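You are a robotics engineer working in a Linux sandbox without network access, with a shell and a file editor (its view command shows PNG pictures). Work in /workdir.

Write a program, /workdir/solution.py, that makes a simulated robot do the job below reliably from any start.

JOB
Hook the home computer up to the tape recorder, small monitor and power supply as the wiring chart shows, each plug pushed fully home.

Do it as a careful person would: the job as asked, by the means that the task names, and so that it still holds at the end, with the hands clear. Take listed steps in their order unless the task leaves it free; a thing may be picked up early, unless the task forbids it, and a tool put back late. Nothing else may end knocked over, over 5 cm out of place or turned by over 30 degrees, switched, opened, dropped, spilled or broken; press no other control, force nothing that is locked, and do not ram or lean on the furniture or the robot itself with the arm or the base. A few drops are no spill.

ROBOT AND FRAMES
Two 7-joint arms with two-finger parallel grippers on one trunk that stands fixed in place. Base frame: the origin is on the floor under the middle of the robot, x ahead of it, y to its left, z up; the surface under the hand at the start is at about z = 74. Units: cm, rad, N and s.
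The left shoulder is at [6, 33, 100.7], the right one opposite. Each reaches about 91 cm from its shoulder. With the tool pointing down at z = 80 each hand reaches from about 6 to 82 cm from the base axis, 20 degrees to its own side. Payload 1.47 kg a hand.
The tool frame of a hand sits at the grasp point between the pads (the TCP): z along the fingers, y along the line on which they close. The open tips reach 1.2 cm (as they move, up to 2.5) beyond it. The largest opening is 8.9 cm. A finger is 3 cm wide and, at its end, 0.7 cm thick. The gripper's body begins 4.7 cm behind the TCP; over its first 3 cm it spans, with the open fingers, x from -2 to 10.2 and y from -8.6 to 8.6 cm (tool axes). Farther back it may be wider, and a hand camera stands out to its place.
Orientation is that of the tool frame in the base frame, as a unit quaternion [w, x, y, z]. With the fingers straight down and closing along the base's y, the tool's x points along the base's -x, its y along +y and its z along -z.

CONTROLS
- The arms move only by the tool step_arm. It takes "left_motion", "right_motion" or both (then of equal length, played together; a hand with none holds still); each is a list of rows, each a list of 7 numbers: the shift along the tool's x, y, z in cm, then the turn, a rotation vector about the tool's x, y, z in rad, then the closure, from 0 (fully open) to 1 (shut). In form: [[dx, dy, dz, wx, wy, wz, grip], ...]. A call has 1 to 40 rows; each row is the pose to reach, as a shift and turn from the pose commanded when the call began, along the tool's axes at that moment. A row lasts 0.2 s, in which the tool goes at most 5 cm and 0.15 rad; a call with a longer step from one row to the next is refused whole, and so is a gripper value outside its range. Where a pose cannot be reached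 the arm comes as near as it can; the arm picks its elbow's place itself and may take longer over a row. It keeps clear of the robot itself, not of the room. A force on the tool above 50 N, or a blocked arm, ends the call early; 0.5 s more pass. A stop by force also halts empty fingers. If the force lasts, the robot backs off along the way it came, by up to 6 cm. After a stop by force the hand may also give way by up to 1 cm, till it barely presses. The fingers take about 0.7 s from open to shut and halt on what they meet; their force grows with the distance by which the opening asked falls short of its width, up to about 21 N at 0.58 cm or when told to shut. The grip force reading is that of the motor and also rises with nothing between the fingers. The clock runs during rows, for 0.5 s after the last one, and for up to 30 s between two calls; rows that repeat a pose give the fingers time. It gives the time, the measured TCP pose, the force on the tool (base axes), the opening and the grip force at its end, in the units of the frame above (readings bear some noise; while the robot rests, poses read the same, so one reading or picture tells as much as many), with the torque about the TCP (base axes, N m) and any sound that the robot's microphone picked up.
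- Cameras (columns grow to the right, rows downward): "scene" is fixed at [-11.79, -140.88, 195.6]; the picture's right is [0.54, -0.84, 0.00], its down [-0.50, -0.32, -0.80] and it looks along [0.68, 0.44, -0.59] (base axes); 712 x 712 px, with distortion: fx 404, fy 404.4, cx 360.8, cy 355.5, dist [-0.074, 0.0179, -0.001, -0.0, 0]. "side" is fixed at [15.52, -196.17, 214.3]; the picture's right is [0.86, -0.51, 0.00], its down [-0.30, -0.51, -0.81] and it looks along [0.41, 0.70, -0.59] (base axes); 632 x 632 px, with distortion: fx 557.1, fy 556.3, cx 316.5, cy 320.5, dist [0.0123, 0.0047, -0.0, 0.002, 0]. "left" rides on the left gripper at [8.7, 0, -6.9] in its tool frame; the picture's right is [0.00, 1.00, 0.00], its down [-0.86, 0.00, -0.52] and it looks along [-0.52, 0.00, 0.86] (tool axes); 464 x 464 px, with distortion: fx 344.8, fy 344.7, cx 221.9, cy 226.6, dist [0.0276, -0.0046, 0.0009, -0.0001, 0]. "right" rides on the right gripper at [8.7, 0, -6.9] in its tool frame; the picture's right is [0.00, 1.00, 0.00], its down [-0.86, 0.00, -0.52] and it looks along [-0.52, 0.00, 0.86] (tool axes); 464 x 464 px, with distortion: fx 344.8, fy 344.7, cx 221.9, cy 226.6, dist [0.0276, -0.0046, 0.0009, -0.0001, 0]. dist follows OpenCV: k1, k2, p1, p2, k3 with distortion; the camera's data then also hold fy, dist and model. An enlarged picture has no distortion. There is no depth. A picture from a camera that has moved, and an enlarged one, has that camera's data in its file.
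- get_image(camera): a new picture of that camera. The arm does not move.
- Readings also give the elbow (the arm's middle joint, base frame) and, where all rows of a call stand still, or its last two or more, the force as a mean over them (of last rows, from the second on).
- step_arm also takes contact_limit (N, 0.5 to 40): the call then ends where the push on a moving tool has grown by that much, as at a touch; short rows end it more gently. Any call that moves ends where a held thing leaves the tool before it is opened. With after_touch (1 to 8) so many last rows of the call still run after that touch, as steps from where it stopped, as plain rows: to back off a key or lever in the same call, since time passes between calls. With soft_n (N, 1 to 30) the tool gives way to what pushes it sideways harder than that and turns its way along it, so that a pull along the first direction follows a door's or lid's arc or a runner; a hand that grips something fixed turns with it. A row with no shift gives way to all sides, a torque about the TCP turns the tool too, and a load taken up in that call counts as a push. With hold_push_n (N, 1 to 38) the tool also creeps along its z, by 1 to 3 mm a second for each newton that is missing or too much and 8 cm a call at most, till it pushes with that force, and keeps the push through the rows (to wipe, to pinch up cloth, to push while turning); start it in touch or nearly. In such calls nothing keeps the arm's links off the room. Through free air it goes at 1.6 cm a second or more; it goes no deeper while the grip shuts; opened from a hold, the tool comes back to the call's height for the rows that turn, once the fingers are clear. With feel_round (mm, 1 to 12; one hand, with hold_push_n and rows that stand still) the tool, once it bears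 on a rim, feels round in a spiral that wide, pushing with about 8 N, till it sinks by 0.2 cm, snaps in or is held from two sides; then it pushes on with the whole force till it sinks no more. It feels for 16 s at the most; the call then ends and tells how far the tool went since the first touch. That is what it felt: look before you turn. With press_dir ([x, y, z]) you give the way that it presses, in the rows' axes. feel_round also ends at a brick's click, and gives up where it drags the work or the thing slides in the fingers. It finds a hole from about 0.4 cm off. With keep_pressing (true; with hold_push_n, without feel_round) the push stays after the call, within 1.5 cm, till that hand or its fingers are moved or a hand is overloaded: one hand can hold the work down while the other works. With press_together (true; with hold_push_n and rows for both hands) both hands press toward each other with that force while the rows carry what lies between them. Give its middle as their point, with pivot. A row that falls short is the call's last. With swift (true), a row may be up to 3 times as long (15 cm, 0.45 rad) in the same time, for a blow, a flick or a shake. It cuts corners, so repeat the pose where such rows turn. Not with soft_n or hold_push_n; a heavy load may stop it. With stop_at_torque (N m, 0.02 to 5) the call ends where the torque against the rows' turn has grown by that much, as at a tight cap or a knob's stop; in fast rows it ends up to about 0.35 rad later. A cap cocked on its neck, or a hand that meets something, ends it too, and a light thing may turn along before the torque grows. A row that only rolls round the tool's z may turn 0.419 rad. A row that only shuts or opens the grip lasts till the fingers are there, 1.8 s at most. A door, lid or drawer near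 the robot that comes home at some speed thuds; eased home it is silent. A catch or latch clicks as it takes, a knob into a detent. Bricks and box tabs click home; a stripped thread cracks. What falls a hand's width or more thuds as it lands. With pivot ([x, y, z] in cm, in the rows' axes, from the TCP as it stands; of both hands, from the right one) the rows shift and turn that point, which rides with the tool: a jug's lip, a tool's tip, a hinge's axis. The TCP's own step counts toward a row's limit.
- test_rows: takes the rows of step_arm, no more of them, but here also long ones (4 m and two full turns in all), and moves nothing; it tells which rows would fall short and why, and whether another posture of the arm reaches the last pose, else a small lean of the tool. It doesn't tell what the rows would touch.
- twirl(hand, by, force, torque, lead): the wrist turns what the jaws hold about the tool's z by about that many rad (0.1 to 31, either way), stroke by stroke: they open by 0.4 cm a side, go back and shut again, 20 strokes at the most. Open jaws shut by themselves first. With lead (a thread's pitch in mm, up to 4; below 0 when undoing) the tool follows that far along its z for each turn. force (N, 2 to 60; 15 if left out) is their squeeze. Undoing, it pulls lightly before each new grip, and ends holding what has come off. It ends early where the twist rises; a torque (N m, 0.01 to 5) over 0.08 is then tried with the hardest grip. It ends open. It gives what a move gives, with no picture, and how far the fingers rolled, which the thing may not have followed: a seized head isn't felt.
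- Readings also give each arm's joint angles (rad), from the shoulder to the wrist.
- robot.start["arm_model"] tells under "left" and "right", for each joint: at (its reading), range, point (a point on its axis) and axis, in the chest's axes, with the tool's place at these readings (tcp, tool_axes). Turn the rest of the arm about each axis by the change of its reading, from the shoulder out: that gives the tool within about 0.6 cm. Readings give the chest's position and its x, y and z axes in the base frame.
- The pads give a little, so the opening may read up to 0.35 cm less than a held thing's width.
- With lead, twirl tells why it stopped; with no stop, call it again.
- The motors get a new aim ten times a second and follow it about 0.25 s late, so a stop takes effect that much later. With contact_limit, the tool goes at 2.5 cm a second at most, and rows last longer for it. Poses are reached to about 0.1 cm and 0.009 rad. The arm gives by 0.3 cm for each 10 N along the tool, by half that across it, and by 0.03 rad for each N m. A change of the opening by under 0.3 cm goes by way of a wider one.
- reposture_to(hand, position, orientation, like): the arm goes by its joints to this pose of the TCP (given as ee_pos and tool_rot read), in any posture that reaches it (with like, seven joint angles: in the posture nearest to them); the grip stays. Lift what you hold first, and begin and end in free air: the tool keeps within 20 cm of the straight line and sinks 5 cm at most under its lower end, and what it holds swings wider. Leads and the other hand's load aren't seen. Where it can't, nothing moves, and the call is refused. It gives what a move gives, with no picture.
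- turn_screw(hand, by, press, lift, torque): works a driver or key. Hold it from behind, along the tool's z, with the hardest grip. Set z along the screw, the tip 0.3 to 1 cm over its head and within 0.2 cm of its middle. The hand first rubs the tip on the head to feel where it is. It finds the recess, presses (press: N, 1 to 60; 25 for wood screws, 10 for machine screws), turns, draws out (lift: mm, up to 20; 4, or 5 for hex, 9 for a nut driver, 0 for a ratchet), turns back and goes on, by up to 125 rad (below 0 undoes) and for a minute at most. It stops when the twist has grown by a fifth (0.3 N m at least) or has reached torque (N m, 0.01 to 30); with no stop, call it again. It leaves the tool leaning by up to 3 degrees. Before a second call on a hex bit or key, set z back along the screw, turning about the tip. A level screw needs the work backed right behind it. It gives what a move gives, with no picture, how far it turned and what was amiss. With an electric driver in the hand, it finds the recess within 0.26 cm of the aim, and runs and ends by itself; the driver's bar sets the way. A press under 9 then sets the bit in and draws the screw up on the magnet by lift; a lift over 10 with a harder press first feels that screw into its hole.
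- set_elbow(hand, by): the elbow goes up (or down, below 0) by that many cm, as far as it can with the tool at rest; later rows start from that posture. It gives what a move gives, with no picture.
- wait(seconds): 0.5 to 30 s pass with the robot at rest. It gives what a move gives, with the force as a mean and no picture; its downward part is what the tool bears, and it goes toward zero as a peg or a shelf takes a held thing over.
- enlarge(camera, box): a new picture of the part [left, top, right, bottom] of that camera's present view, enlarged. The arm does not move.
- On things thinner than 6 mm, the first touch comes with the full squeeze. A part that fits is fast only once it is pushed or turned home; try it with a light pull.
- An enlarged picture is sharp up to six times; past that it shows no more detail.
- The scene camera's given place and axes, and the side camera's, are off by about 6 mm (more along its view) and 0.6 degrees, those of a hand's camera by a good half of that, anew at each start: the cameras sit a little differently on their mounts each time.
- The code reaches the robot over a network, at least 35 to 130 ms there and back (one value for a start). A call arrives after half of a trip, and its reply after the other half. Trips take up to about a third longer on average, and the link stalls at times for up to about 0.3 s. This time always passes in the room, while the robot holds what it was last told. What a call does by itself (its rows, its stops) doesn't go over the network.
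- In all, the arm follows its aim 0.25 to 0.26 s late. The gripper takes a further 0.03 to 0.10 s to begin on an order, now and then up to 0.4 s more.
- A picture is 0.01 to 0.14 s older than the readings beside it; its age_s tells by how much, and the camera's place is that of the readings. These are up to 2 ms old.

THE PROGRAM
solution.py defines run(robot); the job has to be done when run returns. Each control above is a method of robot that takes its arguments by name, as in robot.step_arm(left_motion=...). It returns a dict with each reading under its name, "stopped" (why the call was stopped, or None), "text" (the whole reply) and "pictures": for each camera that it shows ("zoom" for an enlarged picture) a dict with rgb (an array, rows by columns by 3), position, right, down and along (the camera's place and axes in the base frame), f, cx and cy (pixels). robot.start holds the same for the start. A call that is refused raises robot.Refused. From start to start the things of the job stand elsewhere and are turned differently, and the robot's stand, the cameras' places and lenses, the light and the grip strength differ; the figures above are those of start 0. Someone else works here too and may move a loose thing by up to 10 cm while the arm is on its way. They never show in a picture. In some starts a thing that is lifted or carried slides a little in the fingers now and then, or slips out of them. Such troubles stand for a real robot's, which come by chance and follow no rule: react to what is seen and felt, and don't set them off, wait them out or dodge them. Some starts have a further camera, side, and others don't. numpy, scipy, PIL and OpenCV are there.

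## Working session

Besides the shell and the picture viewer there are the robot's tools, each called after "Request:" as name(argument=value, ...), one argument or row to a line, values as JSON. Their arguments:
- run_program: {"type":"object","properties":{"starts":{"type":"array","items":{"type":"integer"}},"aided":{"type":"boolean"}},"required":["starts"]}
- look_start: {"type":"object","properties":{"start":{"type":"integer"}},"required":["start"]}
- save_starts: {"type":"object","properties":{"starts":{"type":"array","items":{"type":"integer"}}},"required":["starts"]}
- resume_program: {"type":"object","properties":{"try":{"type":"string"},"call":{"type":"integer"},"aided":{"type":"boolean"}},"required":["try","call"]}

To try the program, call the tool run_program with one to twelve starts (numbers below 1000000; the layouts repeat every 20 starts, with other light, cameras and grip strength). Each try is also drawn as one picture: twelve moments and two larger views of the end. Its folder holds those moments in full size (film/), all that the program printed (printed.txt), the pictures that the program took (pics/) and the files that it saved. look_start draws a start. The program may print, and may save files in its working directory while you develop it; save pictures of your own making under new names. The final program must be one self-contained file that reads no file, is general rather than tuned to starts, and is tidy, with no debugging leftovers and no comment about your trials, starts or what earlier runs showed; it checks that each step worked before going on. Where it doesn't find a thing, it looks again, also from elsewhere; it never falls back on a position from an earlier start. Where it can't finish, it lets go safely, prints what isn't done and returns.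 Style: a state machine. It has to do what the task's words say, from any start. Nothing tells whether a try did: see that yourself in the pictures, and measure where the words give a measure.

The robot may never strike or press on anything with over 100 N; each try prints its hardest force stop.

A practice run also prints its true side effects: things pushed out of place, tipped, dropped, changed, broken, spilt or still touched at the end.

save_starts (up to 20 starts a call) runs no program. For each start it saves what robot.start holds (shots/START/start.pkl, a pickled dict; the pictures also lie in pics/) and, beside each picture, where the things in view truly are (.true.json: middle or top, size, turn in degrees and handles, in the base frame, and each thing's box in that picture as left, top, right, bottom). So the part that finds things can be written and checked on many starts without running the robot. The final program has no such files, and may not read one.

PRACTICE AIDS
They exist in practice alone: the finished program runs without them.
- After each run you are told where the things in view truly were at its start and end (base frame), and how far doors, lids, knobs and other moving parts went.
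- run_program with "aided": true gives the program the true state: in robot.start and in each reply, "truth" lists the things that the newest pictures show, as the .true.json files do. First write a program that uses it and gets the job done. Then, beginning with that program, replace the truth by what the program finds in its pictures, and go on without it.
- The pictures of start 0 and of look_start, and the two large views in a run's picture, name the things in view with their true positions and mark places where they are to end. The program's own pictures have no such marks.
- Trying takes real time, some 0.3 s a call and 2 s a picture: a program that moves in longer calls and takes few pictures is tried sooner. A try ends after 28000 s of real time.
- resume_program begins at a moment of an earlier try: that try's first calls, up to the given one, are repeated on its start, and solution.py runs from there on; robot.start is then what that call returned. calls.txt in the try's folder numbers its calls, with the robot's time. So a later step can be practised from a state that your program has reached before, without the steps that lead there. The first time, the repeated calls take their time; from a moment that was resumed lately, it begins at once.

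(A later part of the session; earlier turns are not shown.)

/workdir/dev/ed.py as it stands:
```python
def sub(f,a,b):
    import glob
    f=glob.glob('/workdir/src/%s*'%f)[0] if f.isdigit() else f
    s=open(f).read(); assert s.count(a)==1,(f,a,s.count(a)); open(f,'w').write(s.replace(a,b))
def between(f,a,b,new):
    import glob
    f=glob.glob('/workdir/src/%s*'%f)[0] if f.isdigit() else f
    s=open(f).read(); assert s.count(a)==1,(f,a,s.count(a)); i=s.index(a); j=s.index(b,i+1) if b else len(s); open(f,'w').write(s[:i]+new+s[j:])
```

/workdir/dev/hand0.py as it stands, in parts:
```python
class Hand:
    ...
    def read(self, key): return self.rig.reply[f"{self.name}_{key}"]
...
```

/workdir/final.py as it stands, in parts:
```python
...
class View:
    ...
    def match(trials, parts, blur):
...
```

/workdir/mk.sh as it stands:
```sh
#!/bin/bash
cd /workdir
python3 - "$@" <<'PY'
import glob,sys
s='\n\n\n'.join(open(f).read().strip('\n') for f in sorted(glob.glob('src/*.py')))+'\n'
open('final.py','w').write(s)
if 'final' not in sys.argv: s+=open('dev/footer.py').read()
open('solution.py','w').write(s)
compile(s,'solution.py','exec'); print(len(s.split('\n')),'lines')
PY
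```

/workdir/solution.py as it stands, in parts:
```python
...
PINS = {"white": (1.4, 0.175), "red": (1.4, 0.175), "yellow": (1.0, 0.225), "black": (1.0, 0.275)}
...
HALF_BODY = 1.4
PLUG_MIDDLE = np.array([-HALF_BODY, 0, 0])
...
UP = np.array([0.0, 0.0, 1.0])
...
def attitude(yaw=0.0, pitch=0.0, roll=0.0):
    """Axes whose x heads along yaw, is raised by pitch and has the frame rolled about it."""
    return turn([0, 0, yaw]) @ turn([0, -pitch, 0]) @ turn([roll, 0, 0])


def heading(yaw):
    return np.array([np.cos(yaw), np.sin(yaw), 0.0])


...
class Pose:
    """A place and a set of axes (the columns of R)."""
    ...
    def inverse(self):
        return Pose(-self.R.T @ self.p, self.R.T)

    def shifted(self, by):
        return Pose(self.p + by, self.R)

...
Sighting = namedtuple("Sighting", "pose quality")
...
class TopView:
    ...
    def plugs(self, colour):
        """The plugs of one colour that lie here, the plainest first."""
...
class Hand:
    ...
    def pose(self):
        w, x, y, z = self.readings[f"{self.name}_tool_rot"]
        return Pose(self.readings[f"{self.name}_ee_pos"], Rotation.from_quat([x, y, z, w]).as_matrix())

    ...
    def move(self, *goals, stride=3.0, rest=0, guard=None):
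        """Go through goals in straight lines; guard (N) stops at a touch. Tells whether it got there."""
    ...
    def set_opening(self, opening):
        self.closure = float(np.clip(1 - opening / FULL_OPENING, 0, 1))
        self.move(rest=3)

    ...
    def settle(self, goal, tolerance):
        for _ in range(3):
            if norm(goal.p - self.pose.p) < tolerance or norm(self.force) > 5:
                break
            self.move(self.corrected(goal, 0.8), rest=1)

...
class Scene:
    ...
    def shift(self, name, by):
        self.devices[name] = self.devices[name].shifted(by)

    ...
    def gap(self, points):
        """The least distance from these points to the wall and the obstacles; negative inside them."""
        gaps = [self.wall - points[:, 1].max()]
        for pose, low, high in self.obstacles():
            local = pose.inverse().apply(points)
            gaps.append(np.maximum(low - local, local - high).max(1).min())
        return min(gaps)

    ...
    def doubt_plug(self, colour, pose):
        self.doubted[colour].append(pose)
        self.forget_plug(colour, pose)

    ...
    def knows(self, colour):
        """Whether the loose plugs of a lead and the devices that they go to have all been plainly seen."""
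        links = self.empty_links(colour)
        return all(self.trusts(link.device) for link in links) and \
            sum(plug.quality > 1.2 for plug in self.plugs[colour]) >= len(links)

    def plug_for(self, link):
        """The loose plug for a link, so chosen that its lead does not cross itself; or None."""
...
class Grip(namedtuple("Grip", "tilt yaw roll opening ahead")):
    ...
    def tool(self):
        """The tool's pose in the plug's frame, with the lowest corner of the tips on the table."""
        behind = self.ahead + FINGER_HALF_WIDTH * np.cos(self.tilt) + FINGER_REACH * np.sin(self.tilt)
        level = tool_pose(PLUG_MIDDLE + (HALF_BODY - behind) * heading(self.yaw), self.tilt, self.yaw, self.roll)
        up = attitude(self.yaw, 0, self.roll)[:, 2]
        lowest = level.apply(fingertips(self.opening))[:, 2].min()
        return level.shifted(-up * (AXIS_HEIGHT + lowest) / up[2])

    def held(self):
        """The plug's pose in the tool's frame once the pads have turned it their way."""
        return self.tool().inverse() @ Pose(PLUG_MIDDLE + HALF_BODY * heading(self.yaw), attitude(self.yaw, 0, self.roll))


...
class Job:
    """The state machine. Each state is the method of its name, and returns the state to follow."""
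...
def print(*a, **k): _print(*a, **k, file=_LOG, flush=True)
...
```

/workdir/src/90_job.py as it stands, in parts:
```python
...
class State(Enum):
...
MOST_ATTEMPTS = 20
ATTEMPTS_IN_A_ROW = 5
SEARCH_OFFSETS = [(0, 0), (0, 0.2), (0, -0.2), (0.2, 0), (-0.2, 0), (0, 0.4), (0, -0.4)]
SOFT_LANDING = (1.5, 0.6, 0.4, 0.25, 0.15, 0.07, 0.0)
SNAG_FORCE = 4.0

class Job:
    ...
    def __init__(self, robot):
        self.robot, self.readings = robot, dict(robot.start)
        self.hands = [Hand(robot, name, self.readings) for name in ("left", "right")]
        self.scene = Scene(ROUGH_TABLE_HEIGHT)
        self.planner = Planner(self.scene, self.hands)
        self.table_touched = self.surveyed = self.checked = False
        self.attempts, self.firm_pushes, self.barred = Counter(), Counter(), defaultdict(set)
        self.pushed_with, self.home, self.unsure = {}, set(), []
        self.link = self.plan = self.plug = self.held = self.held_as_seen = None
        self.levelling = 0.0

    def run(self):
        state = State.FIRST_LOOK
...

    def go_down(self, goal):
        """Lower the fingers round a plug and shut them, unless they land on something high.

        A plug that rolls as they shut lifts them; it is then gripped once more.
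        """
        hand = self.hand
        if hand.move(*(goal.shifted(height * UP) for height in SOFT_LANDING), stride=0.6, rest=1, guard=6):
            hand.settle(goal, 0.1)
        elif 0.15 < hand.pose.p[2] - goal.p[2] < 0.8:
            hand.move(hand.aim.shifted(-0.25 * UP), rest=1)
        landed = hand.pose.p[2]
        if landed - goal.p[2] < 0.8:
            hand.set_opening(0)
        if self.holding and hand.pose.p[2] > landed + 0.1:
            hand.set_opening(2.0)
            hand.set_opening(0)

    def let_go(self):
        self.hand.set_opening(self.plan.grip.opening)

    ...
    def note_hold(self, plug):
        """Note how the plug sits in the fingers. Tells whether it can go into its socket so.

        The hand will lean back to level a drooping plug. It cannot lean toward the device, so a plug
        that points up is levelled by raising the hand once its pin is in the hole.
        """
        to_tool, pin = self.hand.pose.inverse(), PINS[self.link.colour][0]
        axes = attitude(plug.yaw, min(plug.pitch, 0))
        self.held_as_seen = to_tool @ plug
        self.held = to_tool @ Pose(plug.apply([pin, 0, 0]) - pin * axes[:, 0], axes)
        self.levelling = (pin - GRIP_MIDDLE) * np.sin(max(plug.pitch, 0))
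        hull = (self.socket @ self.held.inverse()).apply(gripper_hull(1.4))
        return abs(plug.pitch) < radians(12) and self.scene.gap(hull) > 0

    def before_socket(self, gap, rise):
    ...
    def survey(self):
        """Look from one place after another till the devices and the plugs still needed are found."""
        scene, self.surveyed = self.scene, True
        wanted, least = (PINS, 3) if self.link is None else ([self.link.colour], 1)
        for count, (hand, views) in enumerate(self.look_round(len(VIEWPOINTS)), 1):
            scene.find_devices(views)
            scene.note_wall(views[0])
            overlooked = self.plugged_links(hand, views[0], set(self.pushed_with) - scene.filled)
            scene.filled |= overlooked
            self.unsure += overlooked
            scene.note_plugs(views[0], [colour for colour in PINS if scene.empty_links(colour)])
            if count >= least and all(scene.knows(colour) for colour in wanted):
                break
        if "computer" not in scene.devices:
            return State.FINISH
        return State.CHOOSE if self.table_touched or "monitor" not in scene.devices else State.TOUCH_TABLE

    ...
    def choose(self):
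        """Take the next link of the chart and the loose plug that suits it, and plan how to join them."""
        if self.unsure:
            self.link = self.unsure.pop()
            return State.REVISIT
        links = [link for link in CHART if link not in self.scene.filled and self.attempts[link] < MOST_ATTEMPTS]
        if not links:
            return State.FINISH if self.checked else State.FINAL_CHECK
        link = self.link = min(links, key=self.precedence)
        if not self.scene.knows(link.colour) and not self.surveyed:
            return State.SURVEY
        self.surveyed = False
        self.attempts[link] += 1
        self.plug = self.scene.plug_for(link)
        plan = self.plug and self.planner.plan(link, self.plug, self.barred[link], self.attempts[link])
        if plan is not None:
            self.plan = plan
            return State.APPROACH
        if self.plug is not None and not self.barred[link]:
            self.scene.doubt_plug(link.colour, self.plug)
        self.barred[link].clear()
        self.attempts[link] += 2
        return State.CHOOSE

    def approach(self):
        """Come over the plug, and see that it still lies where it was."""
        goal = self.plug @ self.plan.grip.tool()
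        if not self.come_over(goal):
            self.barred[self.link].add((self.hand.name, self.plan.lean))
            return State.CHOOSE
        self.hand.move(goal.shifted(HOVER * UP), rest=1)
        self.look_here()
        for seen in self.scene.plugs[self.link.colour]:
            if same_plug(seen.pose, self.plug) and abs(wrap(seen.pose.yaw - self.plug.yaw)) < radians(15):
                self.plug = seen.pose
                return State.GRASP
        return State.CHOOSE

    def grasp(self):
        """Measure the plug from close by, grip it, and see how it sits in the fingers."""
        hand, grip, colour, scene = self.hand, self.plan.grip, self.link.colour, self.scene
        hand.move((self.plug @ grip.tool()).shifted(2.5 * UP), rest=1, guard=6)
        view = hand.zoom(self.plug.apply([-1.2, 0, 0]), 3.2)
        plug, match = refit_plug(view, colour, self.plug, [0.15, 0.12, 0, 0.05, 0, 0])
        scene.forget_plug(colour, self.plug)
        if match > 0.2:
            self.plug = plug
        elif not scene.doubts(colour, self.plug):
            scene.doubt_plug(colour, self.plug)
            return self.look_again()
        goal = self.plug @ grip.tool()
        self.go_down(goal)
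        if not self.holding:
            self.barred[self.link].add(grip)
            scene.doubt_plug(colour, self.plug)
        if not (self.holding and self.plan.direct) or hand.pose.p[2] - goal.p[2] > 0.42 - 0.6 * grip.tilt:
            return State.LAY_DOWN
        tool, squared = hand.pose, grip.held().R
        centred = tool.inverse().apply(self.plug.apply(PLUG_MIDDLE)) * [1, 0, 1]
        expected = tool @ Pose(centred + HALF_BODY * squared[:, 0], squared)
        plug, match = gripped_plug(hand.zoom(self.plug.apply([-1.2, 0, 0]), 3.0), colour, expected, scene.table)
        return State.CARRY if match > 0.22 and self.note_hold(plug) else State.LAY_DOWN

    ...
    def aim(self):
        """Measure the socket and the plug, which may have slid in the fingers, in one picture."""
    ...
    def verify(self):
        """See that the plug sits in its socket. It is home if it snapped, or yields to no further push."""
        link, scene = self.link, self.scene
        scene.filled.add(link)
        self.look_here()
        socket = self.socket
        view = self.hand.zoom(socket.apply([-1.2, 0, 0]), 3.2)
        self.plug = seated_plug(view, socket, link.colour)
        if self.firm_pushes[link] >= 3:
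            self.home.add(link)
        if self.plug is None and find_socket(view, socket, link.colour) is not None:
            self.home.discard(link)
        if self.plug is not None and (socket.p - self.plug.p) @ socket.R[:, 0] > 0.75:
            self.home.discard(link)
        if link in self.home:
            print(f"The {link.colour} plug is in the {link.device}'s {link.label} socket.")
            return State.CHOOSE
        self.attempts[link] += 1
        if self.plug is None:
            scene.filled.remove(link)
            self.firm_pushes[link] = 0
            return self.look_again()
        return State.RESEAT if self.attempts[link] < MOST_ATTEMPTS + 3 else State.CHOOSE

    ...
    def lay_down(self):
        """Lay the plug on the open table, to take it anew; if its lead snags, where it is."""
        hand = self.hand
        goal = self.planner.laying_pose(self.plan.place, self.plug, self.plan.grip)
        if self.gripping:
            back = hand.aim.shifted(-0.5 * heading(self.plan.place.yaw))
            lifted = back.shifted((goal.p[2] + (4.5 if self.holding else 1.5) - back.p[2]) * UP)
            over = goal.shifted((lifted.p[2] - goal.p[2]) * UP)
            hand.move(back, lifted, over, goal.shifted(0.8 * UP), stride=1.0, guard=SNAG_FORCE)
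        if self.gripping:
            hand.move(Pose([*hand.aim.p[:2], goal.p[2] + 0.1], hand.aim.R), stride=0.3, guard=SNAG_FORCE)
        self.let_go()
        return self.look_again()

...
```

```bash
cd /workdir && python3 - <<'E'
exec(open('dev/ed.py').read())
sub('80','''        return self.tool().inverse() @ Pose(PLUG_MIDDLE + HALF_BODY * heading(self.yaw), attitude(self.yaw, 0, self.roll))
''','''        turned = Pose(PLUG_MIDDLE + HALF_BODY * heading(self.yaw), attitude(self.yaw, 0, self.roll))
        return self.tool().inverse() @ turned
''')
E
cat > dev/fake.py <<'E'

_tt = Job.touch_table
def _fake(self):
    r = _tt(self); s = self.scene
    k = round(self.robot.start['left_ee_pos'][0] * 100) % 1000
    mode = _MODES.get(_os.path.basename(_os.getcwd())[-3:])
    print('FAKE', _os.getcwd(), mode)
    for name, by in (mode or {}).items():
        if name in s.devices: s.shift(name, np.array([*by, 0.]))
        else:
            for c in s.plugs: s.plugs[c] = [Sighting(p.pose.shifted([*by, 0]), p.quality) for p in s.plugs[c]]
    return r
Job.touch_table = _fake
_MODES = {'161': {'recorder': (5, -4)}, '163': {'monitor': (5, 3)}, '166': {'computer': (3, -2)}, '167': {'plugs': (-6, 5)}, '168': {'recorder': (-3, -6)}, '169': {'monitor': (-4, 5)}}
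E
./mk.sh; cat dev/fake.py >> solution.py
```

```text
1695 lines
```

Request:
run_program(
  starts=[161,163,166,167,168,169],
  aided=true,
)

```text
start 161: the program ran to its end; ended at 547 s after 311 calls; force stops 0; side effects: none; picture: runs/014_start161/film.png
truly, at the start (base frame, cm): white lead middle [38.6, 30.4, 74.3]; white plug middle [47.9, 34.2, 74.6], turned -104.0 degrees; white plug middle [45.0, 22.6, 74.6], turned -104.0 degrees; red lead middle [32.6, 21.9, 74.2]; red plug middle [37.8, 36.1, 74.6], turned -71.0 degrees; red plug middle [45.4, 13.8, 74.6], turned -71.0 degrees; yellow lead middle [33.5, -6.4, 74.3]; yellow plug middle [45.6, 7.4, 74.6], turned -99.0 degrees; yellow plug middle [40.9, -23.3, 74.6], turned -99.0 degrees; black lead middle [45.7, -9.1, 74.4]; black plug middle [49.3, -0.4, 74.6], turned -87.0 degrees; tape recorder middle [69.1, 35.8, 77.3], turned -88.0 degrees; power supply middle [68.9, -11.6, 78.5], turned -87.0 degrees; home computer middle [68.3, 10.4, 77.5], turned -89.0 degrees; small monitor middle [67.1, -28.6, 84.5], turned -93.0 degrees
truly, at the end (base frame, cm): white lead middle [48.9, 26.6, 76.1]; white plug middle [57.2, 32.5, 77.0], turned -88.0 degrees; white plug middle [56.7, 20.7, 77.0], turned -89.0 degrees; red lead middle [47.9, 26.1, 75.4]; red plug middle [57.1, 38.5, 77.0], turned -88.0 degrees; red plug middle [56.8, 13.7, 77.0], turned -89.0 degrees; yellow lead middle [45.8, -7.2, 75.2]; yellow plug middle [56.7, 6.7, 77.0], turned -89.0 degrees; yellow plug middle [55.7, -21.8, 77.0], turned -92.0 degrees; black lead middle [48.5, -7.7, 75.0]; black plug middle [56.7, -0.2, 77.0], turned -90.0 degrees; power supply middle [68.9, -11.6, 78.5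], turned -87.0 degrees; tape recorder middle [69.1, 35.8, 77.3], turned -88.0 degrees; home computer middle [68.3, 10.4, 77.5], turned -89.0 degrees; small monitor middle [67.1, -28.6, 84.5], turned -93.0 degrees
home 7 attempts 12 calls 311

start 163: the program ran to its end; ended at 1025 s after 493 calls; force stops 0; side effects: none; picture: runs/014_start163/film.png
truly, at the start (base frame, cm): white lead middle [52.1, 24.9, 74.3]; white plug middle [58.8, 32.4, 74.6], turned -78.0 degrees; white plug middle [61.3, 20.6, 74.6], turned -78.0 degrees; red lead middle [41.9, 21.5, 74.2]; red plug middle [47.9, 35.3, 74.6], turned -74.0 degrees; red plug middle [54.3, 12.6, 74.6], turned -74.0 degrees; yellow lead middle [46.5, -9.5, 74.3]; yellow plug middle [53.5, 7.4, 74.6], turned -80.0 degrees; yellow plug middle [58.9, -23.1, 74.6], turned -80.0 degrees; black lead middle [57.4, -8.0, 74.4]; black plug middle [61.4, 0.5, 74.6], turned -90.0 degrees
truly, at the end (base frame, cm): white lead middle [59.1, 25.7, 76.2]; white plug middle [66.4, 31.7, 77.0], turned -90.0 degrees; white plug middle [68.1, 20.5, 77.0], turned -92.0 degrees; red lead middle [57.9, 25.5, 75.4]; red plug middle [66.3, 37.7, 77.0], turned -89.0 degrees; red plug middle [67.9, 13.5, 77.0], turned -92.0 degrees; yellow lead middle [56.3, -7.0, 74.7]; yellow plug middle [67.5, 6.5, 77.0], turned -92.0 degrees; yellow plug middle [66.1, -19.9, 74.6], turned -78.0 degrees; black lead middle [59.6, -7.6, 75.0]; black plug middle [67.2, -0.5, 77.0], turned -92.0 degrees; tape recorder middle [78.3, 34.8, 77.3], turned -89.0 degrees; power supply middle [80.5, -11.5, 78.5], turned -90.0 degrees; home computer middle [79.2, 9.6, 77.5], turned -92.0 degrees; small monitor middle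 [78.8, -28.5, 84.5], turned -90.0 degrees
home 6 attempts 29 calls 493

start 166: the program ran to its end; ended at 568 s after 285 calls; force stops 0; side effects: none; picture: runs/014_start166/film.png
truly, at the start (base frame, cm): white lead middle [49.0, 28.5, 74.3]; white plug middle [57.1, 35.2, 74.6], turned -90.0 degrees; white plug middle [57.2, 23.2, 74.6], turned -90.0 degrees; red lead middle [40.7, 22.6, 74.1]; red plug middle [49.6, 34.8, 74.6], turned -87.0 degrees; red plug middle [50.8, 11.3, 74.6], turned -87.0 degrees; yellow lead middle [48.2, -6.8, 74.3]; yellow plug middle [59.5, 7.7, 74.6], turned -95.0 degrees; yellow plug middle [56.5, -23.2, 74.6], turned -95.0 degrees; black lead middle [57.4, -8.0, 74.4]; black plug middle [61.4, 0.5, 74.6], turned -90.0 degrees
truly, at the end (base frame, cm): white lead middle [58.8, 25.4, 76.1]; white plug middle [67.3, 31.5, 77.0], turned -90.0 degrees; white plug middle [66.5, 20.4, 77.0], turned -87.0 degrees; red lead middle [57.9, 25.5, 75.4]; red plug middle [67.3, 37.5, 77.0], turned -90.0 degrees; red plug middle [66.9, 13.4, 77.0], turned -88.0 degrees; yellow lead middle [56.6, -8.1, 75.2]; yellow plug middle [67.0, 6.4, 77.0], turned -87.0 degrees; yellow plug middle [67.1, -22.3, 76.9], turned -90.0 degrees; black lead middle [59.6, -7.9, 74.9]; black plug middle [67.2, -0.6, 76.9], turned -87.0 degrees; tape recorder middle [79.3, 34.5, 77.3], turned -90.0 degrees; power supply middle [80.5, -11.5, 78.5], turned -90.0 degrees; home computer middle [78.5, 10.4, 77.5], turned -87.0 degrees
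home 7 attempts 12 calls 285

start 167: the program ran to its end; ended at 586 s after 346 calls; force stops 0; side effects: none; picture: runs/014_start167/film.png
truly, at the start (base frame, cm): white lead middle [33.1, 17.5, 74.4]; white plug middle [40.5, 24.3, 74.6], turned -85.0 degrees; white plug middle [41.8, 12.3, 74.6], turned -84.0 degrees; red lead middle [31.5, 28.5, 74.3]; red plug middle [41.8, 39.6, 74.6], turned -94.0 degrees; red plug middle [40.2, 16.1, 74.6], turned -93.0 degrees; yellow lead middle [23.7, -7.9, 74.3]; yellow plug middle [32.0, 8.4, 74.6], turned -84.0 degrees; yellow plug middle [35.0, -22.4, 74.6], turned -84.0 degrees; black lead middle [34.8, -8.3, 74.4]; black plug middle [38.7, 0.1, 74.6], turned -90.0 degrees; power supply middle [57.9, -11.8, 78.5], turned -90.0 degrees; small monitor middle [57.7, -29.7, 84.5], turned -96.0 degrees; tape recorder middle [59.3, 34.5, 77.3], turned -90.0 degrees; home computer middle [59.7, 9.7, 77.5], turned -90.0 degrees
truly, at the end (base frame, cm): white lead middle [39.7, 25.7, 76.1]; white plug middle [47.4, 31.5, 77.0], turned -90.0 degrees; white plug middle [48.3, 20.2, 77.0], turned -90.0 degrees; red lead middle [38.7, 25.3, 75.3]; red plug middle [47.4, 37.5, 77.0], turned -90.0 degrees; red plug middle [48.3, 13.2, 77.0], turned -90.0 degrees; yellow lead middle [37.0, -7.3, 75.4]; yellow plug middle [48.1, 6.2, 77.0], turned -90.0 degrees; yellow plug middle [46.7, -22.2, 77.0], turned -96.0 degrees; black lead middle [38.5, -7.5, 74.9]; black plug middle [48.1, -0.9, 76.9], turned -89.0 degrees; power supply middle [57.9, -11.8, 78.5], turned -90.0 degrees; tape recorder middle [59.3, 34.5, 77.3], turned -90.0 degrees; small monitor middle [57.7, -29.7, 84.5],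 turned -96.0 degrees; home computer middle [59.8, 9.7, 77.5], turned -90.0 degrees
home 7 attempts 14 calls 346

start 168: the program ran to its end; ended at 569 s after 321 calls; force stops 0; side effects: none; picture: runs/014_start168/film.png
truly, at the start (base frame, cm): white lead middle [32.5, 25.6, 74.3]; white plug middle [38.3, 33.9, 74.6], turned -71.0 degrees; white plug middle [42.1, 22.6, 74.6], turned -71.0 degrees; red lead middle [29.7, 25.1, 74.3]; red plug middle [37.1, 38.2, 74.6], turned -80.0 degrees; red plug middle [41.1, 15.1, 74.6], turned -80.0 degrees; yellow lead middle [24.4, -1.2, 74.3]; yellow plug middle [38.2, 10.9, 74.6], turned -106.0 degrees; yellow plug middle [29.5, -18.8, 74.6], turned -106.0 degrees; black lead middle [35.0, -7.2, 74.4]; black plug middle [39.4, 1.1, 74.6], turned -93.0 degrees; tape recorder middle [59.3, 34.5, 77.3], turned -90.0 degrees; power supply middle [57.9, -12.0, 78.5], turned -93.0 degrees; small monitor middle [58.5, -28.8, 84.5], turned -89.0 degrees; home computer middle [59.5, 10.0, 77.5], turned -90.0 degrees
truly, at the end (base frame, cm): white lead middle [39.6, 25.8, 76.0]; white plug middle [47.3, 31.4, 77.0], turned -90.0 degrees; white plug middle [48.1, 20.4, 77.0], turned -90.0 degrees; red lead middle [38.5, 25.4, 75.4]; red plug middle [47.3, 37.5, 77.0], turned -90.0 degrees; red plug middle [48.2, 13.4, 77.0], turned -90.0 degrees; yellow lead middle [37.1, -7.9, 75.5]; yellow plug middle [48.0, 6.4, 77.0], turned -90.0 degrees; yellow plug middle [46.6, -22.7, 77.0], turned -90.0 degrees; black lead middle [38.5, -7.0, 74.9]; black plug middle [48.0, -0.6, 77.0], turned -91.0 degrees; power supply middle [57.9, -12.0, 78.5], turned -93.0 degrees; tape recorder middle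 [59.3, 34.5, 77.3], turned -90.0 degrees; home computer middle [59.6, 9.9, 77.5], turned -90.0 degrees; small monitor middle [58.5, -28.8, 84.5], turned -89.0 degrees
home 7 attempts 12 calls 321

start 169: the program ran to its end; ended at 520 s after 287 calls; force stops 0; side effects: none; picture: runs/014_start169/film.png
truly, at the start (base frame, cm): white lead middle [50.6, 26.8, 74.3]; white plug middle [58.6, 32.9, 74.6], turned -89.0 degrees; white plug middle [58.8, 20.9, 74.6], turned -89.0 degrees; red lead middle [44.9, 22.1, 74.3]; red plug middle [49.5, 36.4, 74.6], turned -69.0 degrees; red plug middle [58.0, 14.5, 74.6], turned -69.0 degrees; yellow lead middle [46.9, -10.7, 74.3]; yellow plug middle [55.8, 5.3, 74.6], turned -87.0 degrees; yellow plug middle [57.7, -25.6, 74.6], turned -87.0 degrees; black lead middle [54.7, -8.6, 74.4]; black plug middle [58.5, 0.0, 74.6], turned -89.0 degrees
truly, at the end (base frame, cm): white lead middle [59.4, 25.3, 76.0]; white plug middle [66.7, 30.9, 77.0], turned -90.0 degrees; white plug middle [68.3, 20.5, 77.0], turned -90.0 degrees; red lead middle [58.2, 25.0, 75.4]; red plug middle [66.7, 36.9, 77.0], turned -90.0 degrees; red plug middle [68.3, 13.5, 77.0], turned -90.0 degrees; yellow lead middle [56.3, -6.7, 75.2]; yellow plug middle [68.1, 6.5, 76.9], turned -90.0 degrees; yellow plug middle [65.4, -22.0, 77.0], turned -99.0 degrees; black lead middle [58.6, -7.2, 74.9]; black plug middle [68.1, -0.6, 76.9], turned -90.0 degrees; power supply middle [77.9, -11.6, 78.5], turned -89.0 degrees; tape recorder middle [78.7, 33.9, 77.3], turned -90.0 degrees; small monitor middle [76.0, -30.1, 84.5], turned -99.0 degrees; home computer middle [79.8, 10.0, 77.5], turned -90.0 degrees
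home 7 attempts 10 calls 287
```

```bash
cd /workdir && python3 dev/seq.py '014*'; grep -h FAKE runs/014*/log.txt; awk '/^CHOOSE yellow\/computer/{f=1} f' runs/014_start163/log.txt | grep -v 'plugs\|wall\|calib' | sed "s/\['head pan[^]]*\]'\]//; s/rec \[[^;]*; com [^;]*;//" | cut -c1-170 | awk '/monitor/{g=1} g' | head -64
```

```text
014_start161 ST.
  whi/rec/EAR@17:agcL.agcL.S.agciPrvOK.
  whi/com/EAR@85:a.agciPrvOK.+
  red/com/MIC@149:a.agciPrvOK.+
  yel/mon/VID@214:agci(hold-0.8/-0.06)L.agciPrvOK.+F.Z All plugs are home. END calls 311 rt 1000
014_start163 ST.+++
  red/com/MIC@111:a.agciPrvOK.
  yel/com/VID@147:a(ref).ag(hold-1.5/-0.01)L.agciPrvOK.
  yel/mon/VID@197:a.ag(hold-0.5/-0.46)L.ag(hold1.8/-0.58)L.ag(hold1.2/-0.52)L.ag(hold1.1/-0.54)L.ag(hold1.3/-0.57)L.ag(hold1.3/-0.56)L.ag(hold1.2/-0.53)L.ag(hold1.3/-0.56)L.ag(hold1.5/-0.55)L.ag(hold1.5/-0.57)L.ag(hold1.4/-0.56)L.ag(hold1.2/-0.53)L.ag(hold1.0/-0.54)L.ag(hold1.5/-0.56)L.ag(hold1.3/-0.53)L.ag(hold0.4/-0.53)L.ag(hold1.1/-0.54)L.ag(hold1.3/-0.56)L.ag(hold1.2/-0.54)L.+F.Z END calls 493 rt 1880
014_start166 ST.+
  whi/com/EAR@46:a.agcL.S.agciPrvOK.+
  red/com/MIC@128:a.agciPrvOK.++(resc)
  bla/com/POW@228:a.a(ref).agciPrvOK.F.Z All plugs are home. END calls 285 rt 994
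014_start167 ST.
  whi/rec/EAR@17:a.S.agciPrvOK.+
  yel/com/VID@97:a.agciPrvOK.+++
  bla/com/POW@229:agL.agL.agL.agL.agL.agciPrvOK.F.Z All plugs are home. END calls 346 rt 1031
014_start168 ST.
  whi/rec/EAR@25:agciL.S.agciPrvOK.
  whi/com/EAR@95:a(ref).a(ref).a.agciPrvOK.+++
  yel/mon/VID@229:agci(hold-0.2/-0.01)L.agciPrvOK.+F.Z All plugs are home. END calls 321 rt 1038
014_start169 ST.+++
  red/com/MIC@108:a.agciPrvOK.+
  yel/mon/VID@176:a.agciL.S.agciPrvOK.+F.Z All plugs are home. END calls 287 rt 958
FAKE /workdir/runs/014_start161 {'recorder': (5, -4)}
FAKE /workdir/runs/014_start163 {'monitor': (5, 3)}
FAKE /workdir/runs/014_start166 {'computer': (3, -2)}
FAKE /workdir/runs/014_start167 {'plugs': (-6, 5)}
FAKE /workdir/runs/014_start168 {'recorder': (-3, -6)}
FAKE /workdir/runs/014_start169 {'monitor': (-4, 5)}
APPROACH yellow/monitor/VIDEO call 197 t 388 rt 669
   #198 step r 5 p [62.68  6.51 89.87] F [-0.6 -0.4  0.2] w 2.52/0  
   #199 repo r [-1.5 -0.7  1.5  2.2  1.   0.8  2.5] p [ 57.48 -23.33  92.86] F [0.  0.5 0.3] w 2.52/0  
   #200 step r 4 p [ 57.36 -23.42  85.87] F [-1.4 -0.2  0.6] w 2.52/0  
   v051   track ['[ 73.42 -25.54  74.  ] 0.0 (err [5.12 2.96 0.  ] 0.0)']
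CHOOSE yellow/monitor/VIDEO call 201 t 402 rt 683
   plan 0.5s ('right', array([21.,  0.,  0.]), (2.5, 0.25), 40, True)
APPROACH yellow/monitor/VIDEO call 201 t 402 rt 684
   #202 step r 4 p [ 54.43 -23.44  90.  ] F [ 0.6 -0.6 -0.1] w 2.52/0  
   #203 repo r [-1.4 -0.7  1.5  2.2  0.9  0.7  2.9] p [ 57.48 -23.12  92.9 ] F [ 0.3 -0.3 -0.4] w 2.52/0  
   #204 step r 4 p [ 57.38 -23.15  85.82] F [ 0.4 -0.1 -0.9] w 2.52/0  
   v052   track ['[ 73.42 -25.54  74.  ] 0.0 (err [5.12 2.96 0.  ] 0.0)']
GRASP yellow/monitor/VIDEO call 205 t 409 rt 695
   #206 step r 4 p [ 57.68 -23.02  79.42] F [0.5 0.8 0.2] w 2.52/0  
   v053   refit 0.2s [ 60.09 -23.32  74.6 ] -5.6 (err [-0.2   0.01  0.  ] 0.4) m 0.48 shift [-0.01 -0.01  0.  ] pitch 0.0 roll 0
   #208 step r 10 p [ 57.54 -23.03  76.9 ] F [0.3 0.  0.3] w 2.52/0  
   #209 step r 4 p [ 57.52 -23.07  76.91] F [ 0.8 -0.2 -0.1] w 1.44/28  
   v054   refit 1.6s [ 60.07 -23.34  74.6 ] -6.5 (err [-0.22 -0.01 -0.  ] -0.5) m 0.37 shift [-0.02 -0.01  0.  ] pitch -0.5 roll -3
   BADHOLD pitch -0.5 gap -0.46
   held [ 59.99 -23.33  74.63] -6.5 (err [-0.3  -0.01  0.03] -0.5)
LAY_DOWN yellow/monitor/VIDEO call 210 t 419 rt 710
   #211 step r 17 p [ 62.88 -19.59  77.58] F [-0.1  0.1 -0.8] w 1.44/28  
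   #212 step r 3 p [ 62.87 -19.59  76.89] F [ 0.4 -0.2  0.9] w 1.44/28  
   #213 step r 4 p [ 62.88 -19.58  76.9 ] F [0.5 1.  0.8] w 2.53/0  
   #214 step r 8 p [ 59.8  -19.6   90.04] F [ 0.3 -0.6 -0.3] w 2.53/0  
   v055   track ['[ 73.42 -25.54  74.  ] 0.0 (err [5.12 2.96 0.  ] 0.0)']
CHOOSE yellow/monitor/VIDEO call 215 t 433 rt 736
   plan 0.7s ('right', array([21.,  0.,  0.]), (2.5, 0.25), 40, True)
APPROACH yellow/monitor/VIDEO call 215 t 433 rt 737
   #216 repo r [-1.7 -0.7  1.8  2.   0.9  0.8  2.8] p [ 62.86 -19.63  92.91] F [0.7 0.1 1. ] w 2.53/0  
   #217 step r 4 p [ 62.77 -19.65  85.82] F [ 0.3  0.2 -0.1] w 2.53/0  
   v056   track ['[ 73.42 -25.54  74.  ] 0.0 (err [5.12 2.96 0.  ] 0.0)']
GRASP yellow/monitor/VIDEO call 218 t 438 rt 744
   #219 step r 4 p [ 62.84 -19.67  79.26] F [-0.4  0.6 -0.3] w 2.53/0  
   v057   refit 0.2s [ 65.46 -19.51  74.6 ] 2.5 (err [-0.13  0.02  0.  ] -0.5) m 0.49 shift [ 0.   -0.02  0.  ] pitch 0.0 roll 0
   #221 step r 10 p [ 62.94 -19.69  76.91] F [0.3 0.7 0.6] w 2.53/0  
   #222 step r 4 p [ 62.94 -19.69  76.91] F [ 0.2 -0.3  0.8] w 1.44/28  
   v058   refit 1.9s [ 65.64 -19.55  74.6 ] 1.4 (err [ 0.04 -0.01 -0.  ] -0.6) m 0.43 shift [ 0.18  0.02 -0.  ] pitch 1.8 roll 4
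   BADHOLD pitch 1.8 gap -0.58
   held [ 65.37 -19.57  74.74] 1.4 (err [-0.23 -0.01  0.14] -0.6)
LAY_DOWN yellow/monitor/VIDEO call 223 t 449 rt 757
   #224 step r 14 p [ 64.81 -18.22  81.44] F [-2.3 -0.4 -0.6] w 1.44/28 stopped in row 11 (right hand): the force on the tool changed by as much as was asked 
   #225 step r 15 p [ 64.81 -18.32  76.92] F [ 0.7 -0.3  1.4] w 1.44/28  
   #226 step r 4 p [ 64.75 -18.26  76.89] F [-0.1  0.4  1.3] w 2.53/0  
   #227 step r 8 p [ 61.75 -18.24  90.02] F [0.4 0.6 0.5] w 2.53/0  
   v059   track ['[ 73.42 -25.54  74.  ] 0.0 (err [5.12 2.96 0.  ] 0.0)']
CHOOSE yellow/monitor/VIDEO call 228 t 463 rt 789
   plan 0.6s ('right', array([21.,  0.,  0.]), (2.5, 0.25), 40, True)
APPROACH yellow/monitor/VIDEO call 228 t 463 rt 789
   #229 repo r [-1.8 -0.7  1.8  1.9  0.9  0.8  2.7] p [ 64.61 -18.34  92.86] F [0.7 1.  0.1] w 2.53/0  
   #230 step r 4 p [ 64.53 -18.13  85.89] F [0.  0.2 0.2] w 2.53/0  
   v060   track ['[ 73.42 -25.54  74.  ] 0.0 (err [5.12 2.96 0.  ] 0.0)']
GRASP yellow/monitor/VIDEO call 231 t 468 rt 797
   #232 step r 4 p [ 64.61 -18.31  79.3 ] F [-0.8 -0.8  0.5] w 2.53/0  
   v061   refit 0.3s [ 67.26 -18.04  74.6 ] 6.2 (err [-0.13  0.03  0.  ] 0.2) m 0.49 shift [0.08 0.04 0.  ] pitch 0.0 roll 0
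   #234 step r 10 p [ 64.73 -18.31  76.89] F [ 0.9 -0.2  1.9] w 2.49/0  
   #235 step r 4 p [ 64.72 -18.3   76.91] F [-0.4 -0.2  0.5] w 1.44/28  
   v062   refit 2.0s [ 67.27 -17.95  74.6 ] 6.6 (err [-0.12 -0.01  0.  ] -0.4) m 0.43 shift [0.01 0.07 0.  ] pitch 1.2 roll 2
   BADHOLD pitch 1.2 gap -0.52
   held [ 67.09 -17.97  74.7 ] 6.6 (err [-0.3  -0.01  0.1 ] -0.4)
LAY_DOWN yellow/monitor/VIDEO call 236 t 478 rt 812
   #237 step r 12 p [ 62.88 -19.6   77.73] F [0.3 0.6 0.3] w 1.44/28  
   #238 step r 3 p [ 62.88 -19.64  76.96] F [ 0.4  1.  -0.4] w 1.44/28  
   #239 step r 4 p [ 62.88 -19.65  76.97] F [ 0.7 -1.   0. ] w 2.52/0  
```

```bash
cd /workdir && for s in 161 168 163; do grep -m1 -B14 -A1 'BADHOLD' runs/014_start$s/log.txt | grep 'refit\|BAD\|held\|ring' | cut -c1-150; echo; done; awk '/^APPROACH black/{f=1} f' runs/014_start167/log.txt | grep -v 'plugs\|track\|repo\|^CHOOSE\|^APPR' | sed "s/\['head pan[^]]*\]'\]//; s/stopped in row/STOP/; s/(right hand).*//" | cut -c1-140 | grep 'plan\|refit\|r 10 \|r 2 \|/28\|held' | head -44
```

```text
   v061   refit 0.3s [ 42.26 -23.81  74.6 ] -17.6 (err [ 0.04 -0.09  0.  ] -0.6) m 0.48 shift [0.05 0.03 0.  ] pitch 0.0 roll 0
   v062   refit 1.6s [ 42.41 -23.9   74.59] -17.8 (err [ 0.19 -0.01 -0.01] 0.2) m 0.40 shift [ 0.18 -0.02 -0.01] pitch 1.4 roll 7
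   held [ 42.16 -23.82  74.73] -17.8 (err [-0.07 -0.01  0.13] 0.2)
   v064   ring [ 57.21 -21.91  77.  ] [0.04 0.23 0.  ] true err [0.28 0.16 0.  ]
   refit 1.5s [ 54.46 -22.08  76.25] -1.8 (err [-0.23 -0.04  0.15] 0.2) m 0.46 shift [-0.21 -0.01 -0.  ] pitch -0.8 roll 1
   BADHOLD pitch -0.8 gap -0.06
   held [ 54.46 -22.08  76.25] -1.8 (err [-0.23 -0.04  0.15] 0.2)

   v072   refit 0.2s [ 30.82 -19.19  74.6 ] -15.9 (err [-0.03 -0.01  0.  ] 0.1) m 0.48 shift [-0.01  0.03  0.  ] pitch 0.0 roll 0
   v073   refit 1.4s [ 30.88 -19.15  74.62] -15.9 (err [0.03 0.02 0.02] -0.9) m 0.42 shift [0.05 0.07 0.02] pitch 1.9 roll 6
   held [ 30.66 -19.09  74.76] -15.9 (err [-0.2   0.02  0.16] -0.9)
   v075   ring [ 48.16 -22.73  77.  ] [-0.13  0.11  0.  ] true err [0.26 0.25 0.  ]
   refit 1.6s [ 45.82 -22.77  76.26] 1.0 (err [-0.18  0.01  0.06] 0.0) m 0.48 shift [-0.04 -0.02  0.  ] pitch -0.2 roll 1
   BADHOLD pitch -0.2 gap -0.01
   held [ 45.82 -22.77  76.26] 1.0 (err [-0.18  0.01  0.06] 0.0)

   v041   refit 0.2s [54.73  7.62 74.6 ] 9.8 (err [-0.15 -0.    0.  ] -0.2) m 0.50 shift [-0.01  0.03  0.  ] pitch 0.0 roll 0
   v042   refit 1.9s [54.58  7.58 74.62] 10.2 (err [-0.3  -0.01  0.02] 0.2) m 0.38 shift [-0.15  0.04  0.02] pitch -1.5 roll 3
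   BADHOLD pitch -1.5 gap -0.01
   held [54.55  7.58 74.63] 10.2 (err [-0.34 -0.01  0.03] 0.2)

   v062   refit 0.3s [40.12  0.13 74.6 ] 0.1 (err [0.02 0.03 0.  ] 0.1) m 0.49 shift [-0.06 -0.03  0.  ] pitch 0.0 roll 0
   #237 step r 10 p [37.86  0.12 76.76] F [ 0.4  0.4 -0.8] w 2.53/0  
   #238 step r 4 p [37.93  0.27 76.92] F [-1.  -0.1  5.8] w 1.33/28  
   #240 step r 4 p [37.97  0.31 77.1 ] F [-0.6  0.4  3.3] w 1.38/28  
   held [40.18  0.32 75.55] -0.2 (err [-0.02 -0.12  0.85] -2.2)
   #241 step r 15 p [37.8   0.29 77.1 ] F [ 0.1  0.1 -0.1] w 1.38/28 STOP 2 
   #242 step r 1 p [37.8  0.3 77.1] F [0.2 0.9 0.5] w 1.38/28 STOP 1 
   plan 2.8s ('right', array([10.,  0.,  0.]), (2.5, 0.35), -12, True)
   v065   refit 0.2s [40.06  0.37 74.6 ] 2.2 (err [-0.04  0.03  0.  ] 0.2) m 0.49 shift [-0.07  0.03  0.  ] pitch 0.0 roll 0
   #251 step r 10 p [37.74  0.26 76.73] F [-0.4 -0.4  2.1] w 2.55/0  
   #252 step r 4 p [37.83  0.28 76.92] F [-1.  -2.3  4.6] w 1.41/28  
   #254 step r 4 p [37.89  0.29 77.06] F [ 0.1 -0.7  2.1] w 1.36/28  
   held [40.1   0.38 75.5 ] 2.1 (err [-0.1   0.08  0.8 ] 2.1)
   #255 step r 13 p [37.85  0.28 77.06] F [-0.5  0.4 -0.1] w 1.36/28 STOP 2 
   #256 step r 1 p [37.85  0.28 77.06] F [ 0.3 -0.5  1.1] w 1.36/28 STOP 1 
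   plan 2.2s ('right', array([10.,  0.,  0.]), (2.5, 0.35), -42, True)
   v068   refit 0.2s [40.1   0.36 74.6 ] 1.0 (err [-0.   -0.07  0.  ] -0.0) m 0.48 shift [-0.08 -0.04  0.  ] pitch 0.0 roll 0
   #265 step r 10 p [37.87  0.35 76.74] F [-0.1 -0.9  1.3] w 2.55/0  
   #266 step r 4 p [37.91  0.41 77.09] F [ 0.1 -0.4  8.5] w 1.32/28  
   #268 step r 4 p [37.93  0.44 77.15] F [0.4 0.5 2.8] w 1.34/28  
   held [40.14  0.47 75.6 ] 0.8 (err [0.04 0.07 0.9 ] 0.8)
   #269 step r 16 p [37.81  0.45 77.18] F [-0.7 -0.9  2.1] w 1.32/28 STOP 2 
   #270 step r 2 p [37.8   0.44 77.18] F [-0.5 -1.5  1.8] w 1.32/27 STOP 2 
   plan 2.0s ('right', array([10.,  0.,  0.]), (2.5, 0.35), -42, True)
   v071   refit 0.2s [40.04  0.51 74.6 ] 0.9 (err [-0.06 -0.01  0.  ] -0.1) m 0.47 shift [-0.11 -0.04  0.  ] pitch 0.0 roll 0
   #279 step r 10 p [37.82  0.48 76.81] F [-0.1 -0.5  0.1] w 2.50/0  
   #280 step r 4 p [37.87  0.64 77.  ] F [-1.1 -0.4  5.8] w 1.37/28  
   #282 step r 4 p [37.86  0.66 77.12] F [-0.1  0.7  2.6] w 1.36/28  
   held [40.07  0.7  75.57] 0.8 (err [-0.03 -0.07  0.87] -2.2)
   #283 step r 14 p [37.82  0.63 77.13] F [ 0.7 -0.1  1.5] w 1.36/28 STOP 2 
   #284 step r 2 p [37.78  0.63 77.14] F [-0.1 -0.5  1.7] w 1.36/28 STOP 2 
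   plan 2.0s ('right', array([10.,  0.,  0.]), (2.5, 0.35), -42, True)
   v074   refit 0.2s [40.06  0.7  74.6 ] 2.6 (err [-0.04  0.03  0.  ] -0.4) m 0.49 shift [-0.03 -0.01  0.  ] pitch 0.0 roll 0
   #293 step r 10 p [37.78  0.61 76.73] F [-0.6  0.4  0. ] w 2.52/0  
   #294 step r 4 p [37.81  0.66 77.12] F [-1.6 -2.  10.2] w 1.31/28  
   #296 step r 4 p [37.88  0.78 77.38] F [-0.4 -0.3  5.8] w 0.94/28  
   held [40.09  0.89 75.83] 2.6 (err [-0.11  0.04  1.23] 0.6)
   plan 1.6s ('right', array([3., 0., 0.]), (2.5, 0.35), -42, True)
   v077   refit 0.2s [40.2   1.28 74.6 ] 4.3 (err [ 0.   -0.02  0.  ] 0.3) m 0.45 shift [0.02 0.   0.  ] pitch 0.0 roll 0
   #306 step r 10 p [38.27  1.12 76.61] F [ 1.3 -0.4 -0.6] w 2.47/0  
   #307 step r 4 p [38.27  1.12 76.61] F [-0.2  0.7  0.3] w 1.43/28  
   v078   refit 1.8s [40.23  1.25 74.6 ] 3.9 (err [ 0.03 -0.05 -0.  ] -0.1) m 0.34 shift [ 0.02 -0.02  0.  ] pitch -0.3 roll 1
   held [40.21  1.25 74.62] 3.9 (err [ 0.01 -0.05  0.02] -0.1)
   #309 step r 11 p [42.71 -0.73 81.59] F [-0.6 -0.2 -0.1] w 1.43/28  
```

```bash
cd /workdir && python3 - <<'E'
import glob,re
pat=re.compile(r'#(\d+) step (\w) (\d+) p \[\s*(\S+)\s+(\S+)\s+([\d.]+)\s*\] F \[\s*(\S+)\s+(\S+)\s+(\S+?)\s*\] w ([\d.]+)/(\d+)')
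for f in sorted(glob.glob('runs/01[234]*/log.txt')):
    L=open(f).read().split('\n'); plan=None
    for i,l in enumerate(L):
        if l.startswith('   plan'): plan=re.findall(r'array\(\[\s*(\S+?),',l)
        m=pat.search(l)
        if m and 1.9<float(m[10])<2.1 and pat.search(L[i-1]) and int(pat.search(L[i-1])[11])>20:
            z=[pat.search(L[k]) for k in (i-2,i-1,i,i+1)]
            nxt=next(x.split()[0] for x in L[i:] if re.match('[A-Z]',x))
            print(f[5:17],plan,[(a[6],a[9],a[10]) for a in z if a],nxt)
E
grep -h '   plan' runs/01[1234]*/log.txt | grep True | sed 's/.*array(\[ *\([0-9]*\)\..*/\1/' | sort | uniq -c; for f in runs/01[23]*/log.txt; do awk '/^FINAL_CHECK/{f=1} f' $f | grep devices | tail -1 | grep -o 'q0\.[0-9]*' | tr '\n' ' '; echo -n '| '; done
```

```text
012_start120 ['10.'] [('76.74', '0.6', '2.48'), ('76.96', '3.5', '1.39'), ('76.97', '0.7', '2.06'), ('77.08', '2.7', '1.33')] LAY_DOWN
013_start142 ['10.'] [('76.75', '0.1', '2.51'), ('76.96', '5.6', '1.36'), ('76.98', '-0.6', '2.05'), ('77.01', '2.1', '1.40')] CARRY
013_start145 ['10.'] [('76.73', '2.4', '2.80'), ('76.87', '5.4', '1.44'), ('76.96', '0.3', '2.02'), ('77.', '2.6', '1.38')] CARRY
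013_start150 ['18.'] [('76.83', '1.9', '2.78'), ('77.01', '3.2', '1.35'), ('76.85', '2.', '2.05'), ('77.02', '3.1', '1.37')] CARRY
013_start152 ['10.'] [('76.73', '2.2', '2.48'), ('76.9', '5.9', '1.45'), ('76.92', '-0.3', '2.01'), ('77.03', '2.1', '1.36')] CARRY
014_start167 ['10.'] [('76.76', '-0.8', '2.53'), ('76.92', '5.8', '1.33'), ('76.93', '0.', '2.03'), ('77.1', '3.3', '1.38')] LAY_DOWN
014_start167 ['10.'] [('76.73', '2.1', '2.55'), ('76.92', '4.6', '1.41'), ('76.94', '0.4', '2.02'), ('77.06', '2.1', '1.36')] LAY_DOWN
014_start167 ['10.'] [('76.74', '1.3', '2.55'), ('77.09', '8.5', '1.32'), ('77.05', '-0.1', '1.97'), ('77.15', '2.8', '1.34')] LAY_DOWN
014_start167 ['10.'] [('76.81', '0.1', '2.50'), ('77.', '5.8', '1.37'), ('77.01', '-0.3', '2.02'), ('77.12', '2.6', '1.36')] LAY_DOWN
014_start167 ['10.'] [('76.73', '0.', '2.52'), ('77.12', '10.2', '1.31'), ('77.1', '0.3', '1.96'), ('77.38', '5.8', '0.94')] LAY_DOWN
     23 10
     23 18
     58 21
    196 3
q0.31 q0.38 q0.30 | q0.36 q0.37 q0.30 | | q0.36 q0.37 q0.31 | | | | | q0.34 q0.39 q0.31 | | | | q0.32 q0.39 q0.32 | q0.35 q0.37 q0.32 | q0.33 q0.37 q0.31 | q0.31 q0.40 q0.28 | q0.23 q0.37 q0.27 | q0.33 q0.38 q0.29 | q0.35 q0.40 q0.29 | q0.32 q0.36 q0.28 | 
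```

```bash
cd /workdir && python3 - <<'E'
exec(open('dev/ed.py').read())
sub('90','''ATTEMPTS_IN_A_ROW = 5
''','''ATTEMPTS_IN_A_ROW = 5
ATTEMPTS_BEFORE_SURVEY = 3
STRIKES_THAT_BAR = 2
''')
sub('90','''        self.attempts, self.firm_pushes, self.barred = Counter(), Counter(), defaultdict(set)
''','''        self.attempts, self.firm_pushes, self.strikes = Counter(), Counter(), defaultdict(Counter)
''')
sub('90','''        self.levelling = 0.0

''','''        self.levelling, self.attempts_without_gain = 0.0, 0

''')
between('90','''    def go_down(self, goal):
''','''    def let_go(self):''','''    def go_down(self, goal):
        """Lower the fingers round a plug and shut them, unless they land on something high."""
        hand = self.hand
        if hand.move(*(goal.shifted(height * UP) for height in SOFT_LANDING), stride=0.6, rest=1, guard=6):
            hand.settle(goal, 0.1)
        elif 0.15 < hand.pose.p[2] - goal.p[2] < 0.8:
            hand.move(hand.aim.shifted(-0.25 * UP), rest=1)
        if hand.pose.p[2] - goal.p[2] < 0.8:
            hand.set_opening(0)

''')
sub('90','''and self.scene.gap(hull) > 0
''','''and self.scene.gap(hull) > -0.15
''')
sub('90','''        scene, self.surveyed = self.scene, True
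        wanted, least = (PINS, 3) if self.link is None else ([self.link.colour], 1)
''','''        scene, wanted = self.scene, PINS if self.link is None else [self.link.colour]
        least = 3 if self.link is None or self.attempts_without_gain >= ATTEMPTS_BEFORE_SURVEY else 1
        self.surveyed, self.attempts_without_gain = True, 0
''')
sub('90','''        if not self.scene.knows(link.colour) and not self.surveyed:
            return State.SURVEY
        self.surveyed = False
        self.attempts[link] += 1
        self.plug = self.scene.plug_for(link)
        plan = self.plug and self.planner.plan(link, self.plug, self.barred[link], self.attempts[link])
''','''        in_doubt = self.attempts_without_gain >= ATTEMPTS_BEFORE_SURVEY or not self.scene.knows(link.colour)
        if in_doubt and not self.surveyed:
            return State.SURVEY
        self.surveyed = False
        self.attempts[link] += 1
        self.attempts_without_gain += 1
        self.plug = self.scene.plug_for(link)
        barred = {way for way, strikes in self.strikes[link].items() if strikes >= STRIKES_THAT_BAR}
        plan = self.plug and self.planner.plan(link, self.plug, barred, self.attempts[link])
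''')
sub('90','''        if self.plug is not None and not self.barred[link]:
            self.scene.doubt_plug(link.colour, self.plug)
        self.barred[link].clear()
''','''        if self.plug is not None and not barred:
            self.scene.doubt_plug(link.colour, self.plug)
        self.strikes[link].clear()
''')
sub('90','''            self.barred[self.link].add((self.hand.name, self.plan.lean))
''','''            self.strikes[self.link][self.hand.name, self.plan.lean] = STRIKES_THAT_BAR
''')
sub('90','''            self.barred[self.link].add(grip)
''','''            self.strikes[self.link][grip] = STRIKES_THAT_BAR
''')
sub('90','''socket.")
            return State.CHOOSE
''','''socket.")
            self.attempts_without_gain = 0
            return State.CHOOSE
''')
sub('90','''        if self.gripping:
            back = hand.aim.shifted(-0.5 * heading(self.plan.place.yaw))
''','''        self.strikes[self.link][self.plan.grip] += 1
        if self.gripping:
            back = hand.aim.shifted(0.5 * (UP - heading(self.plan.place.yaw)))
''')
sub('90','''            hand.move(back, lifted, over, goal.shifted(0.8 * UP), stride=1.0, guard=SNAG_FORCE)
''','''            moved = hand.move(back, lifted, over, goal.shifted(0.8 * UP), stride=1.0, guard=SNAG_FORCE)
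            if moved and not self.plan.direct:
                self.strikes[self.link].clear()
''')
E
grep -n 'barred' src/90_job.py | cut -c1-140; ./mk.sh; python3 - <<'E'
s=open('/workdir/dev/fake.py').read()
s=s[:s.index('_MODES = ')]+"_MODES = {'183': {'monitor': (5, 3)}, '180': {'computer': (-3, 2), 'plugs': (4, -6)}}\n"
open('/workdir/dev/fake.py','w').write(s)
E
cat dev/fake.py >> solution.py
```

```text
277:        barred = {way for way, strikes in self.strikes[link].items() if strikes >= STRIKES_THAT_BAR}
278:        plan = self.plug and self.planner.plan(link, self.plug, barred, self.attempts[link])
282:        if self.plug is not None and not barred:
1698 lines
```

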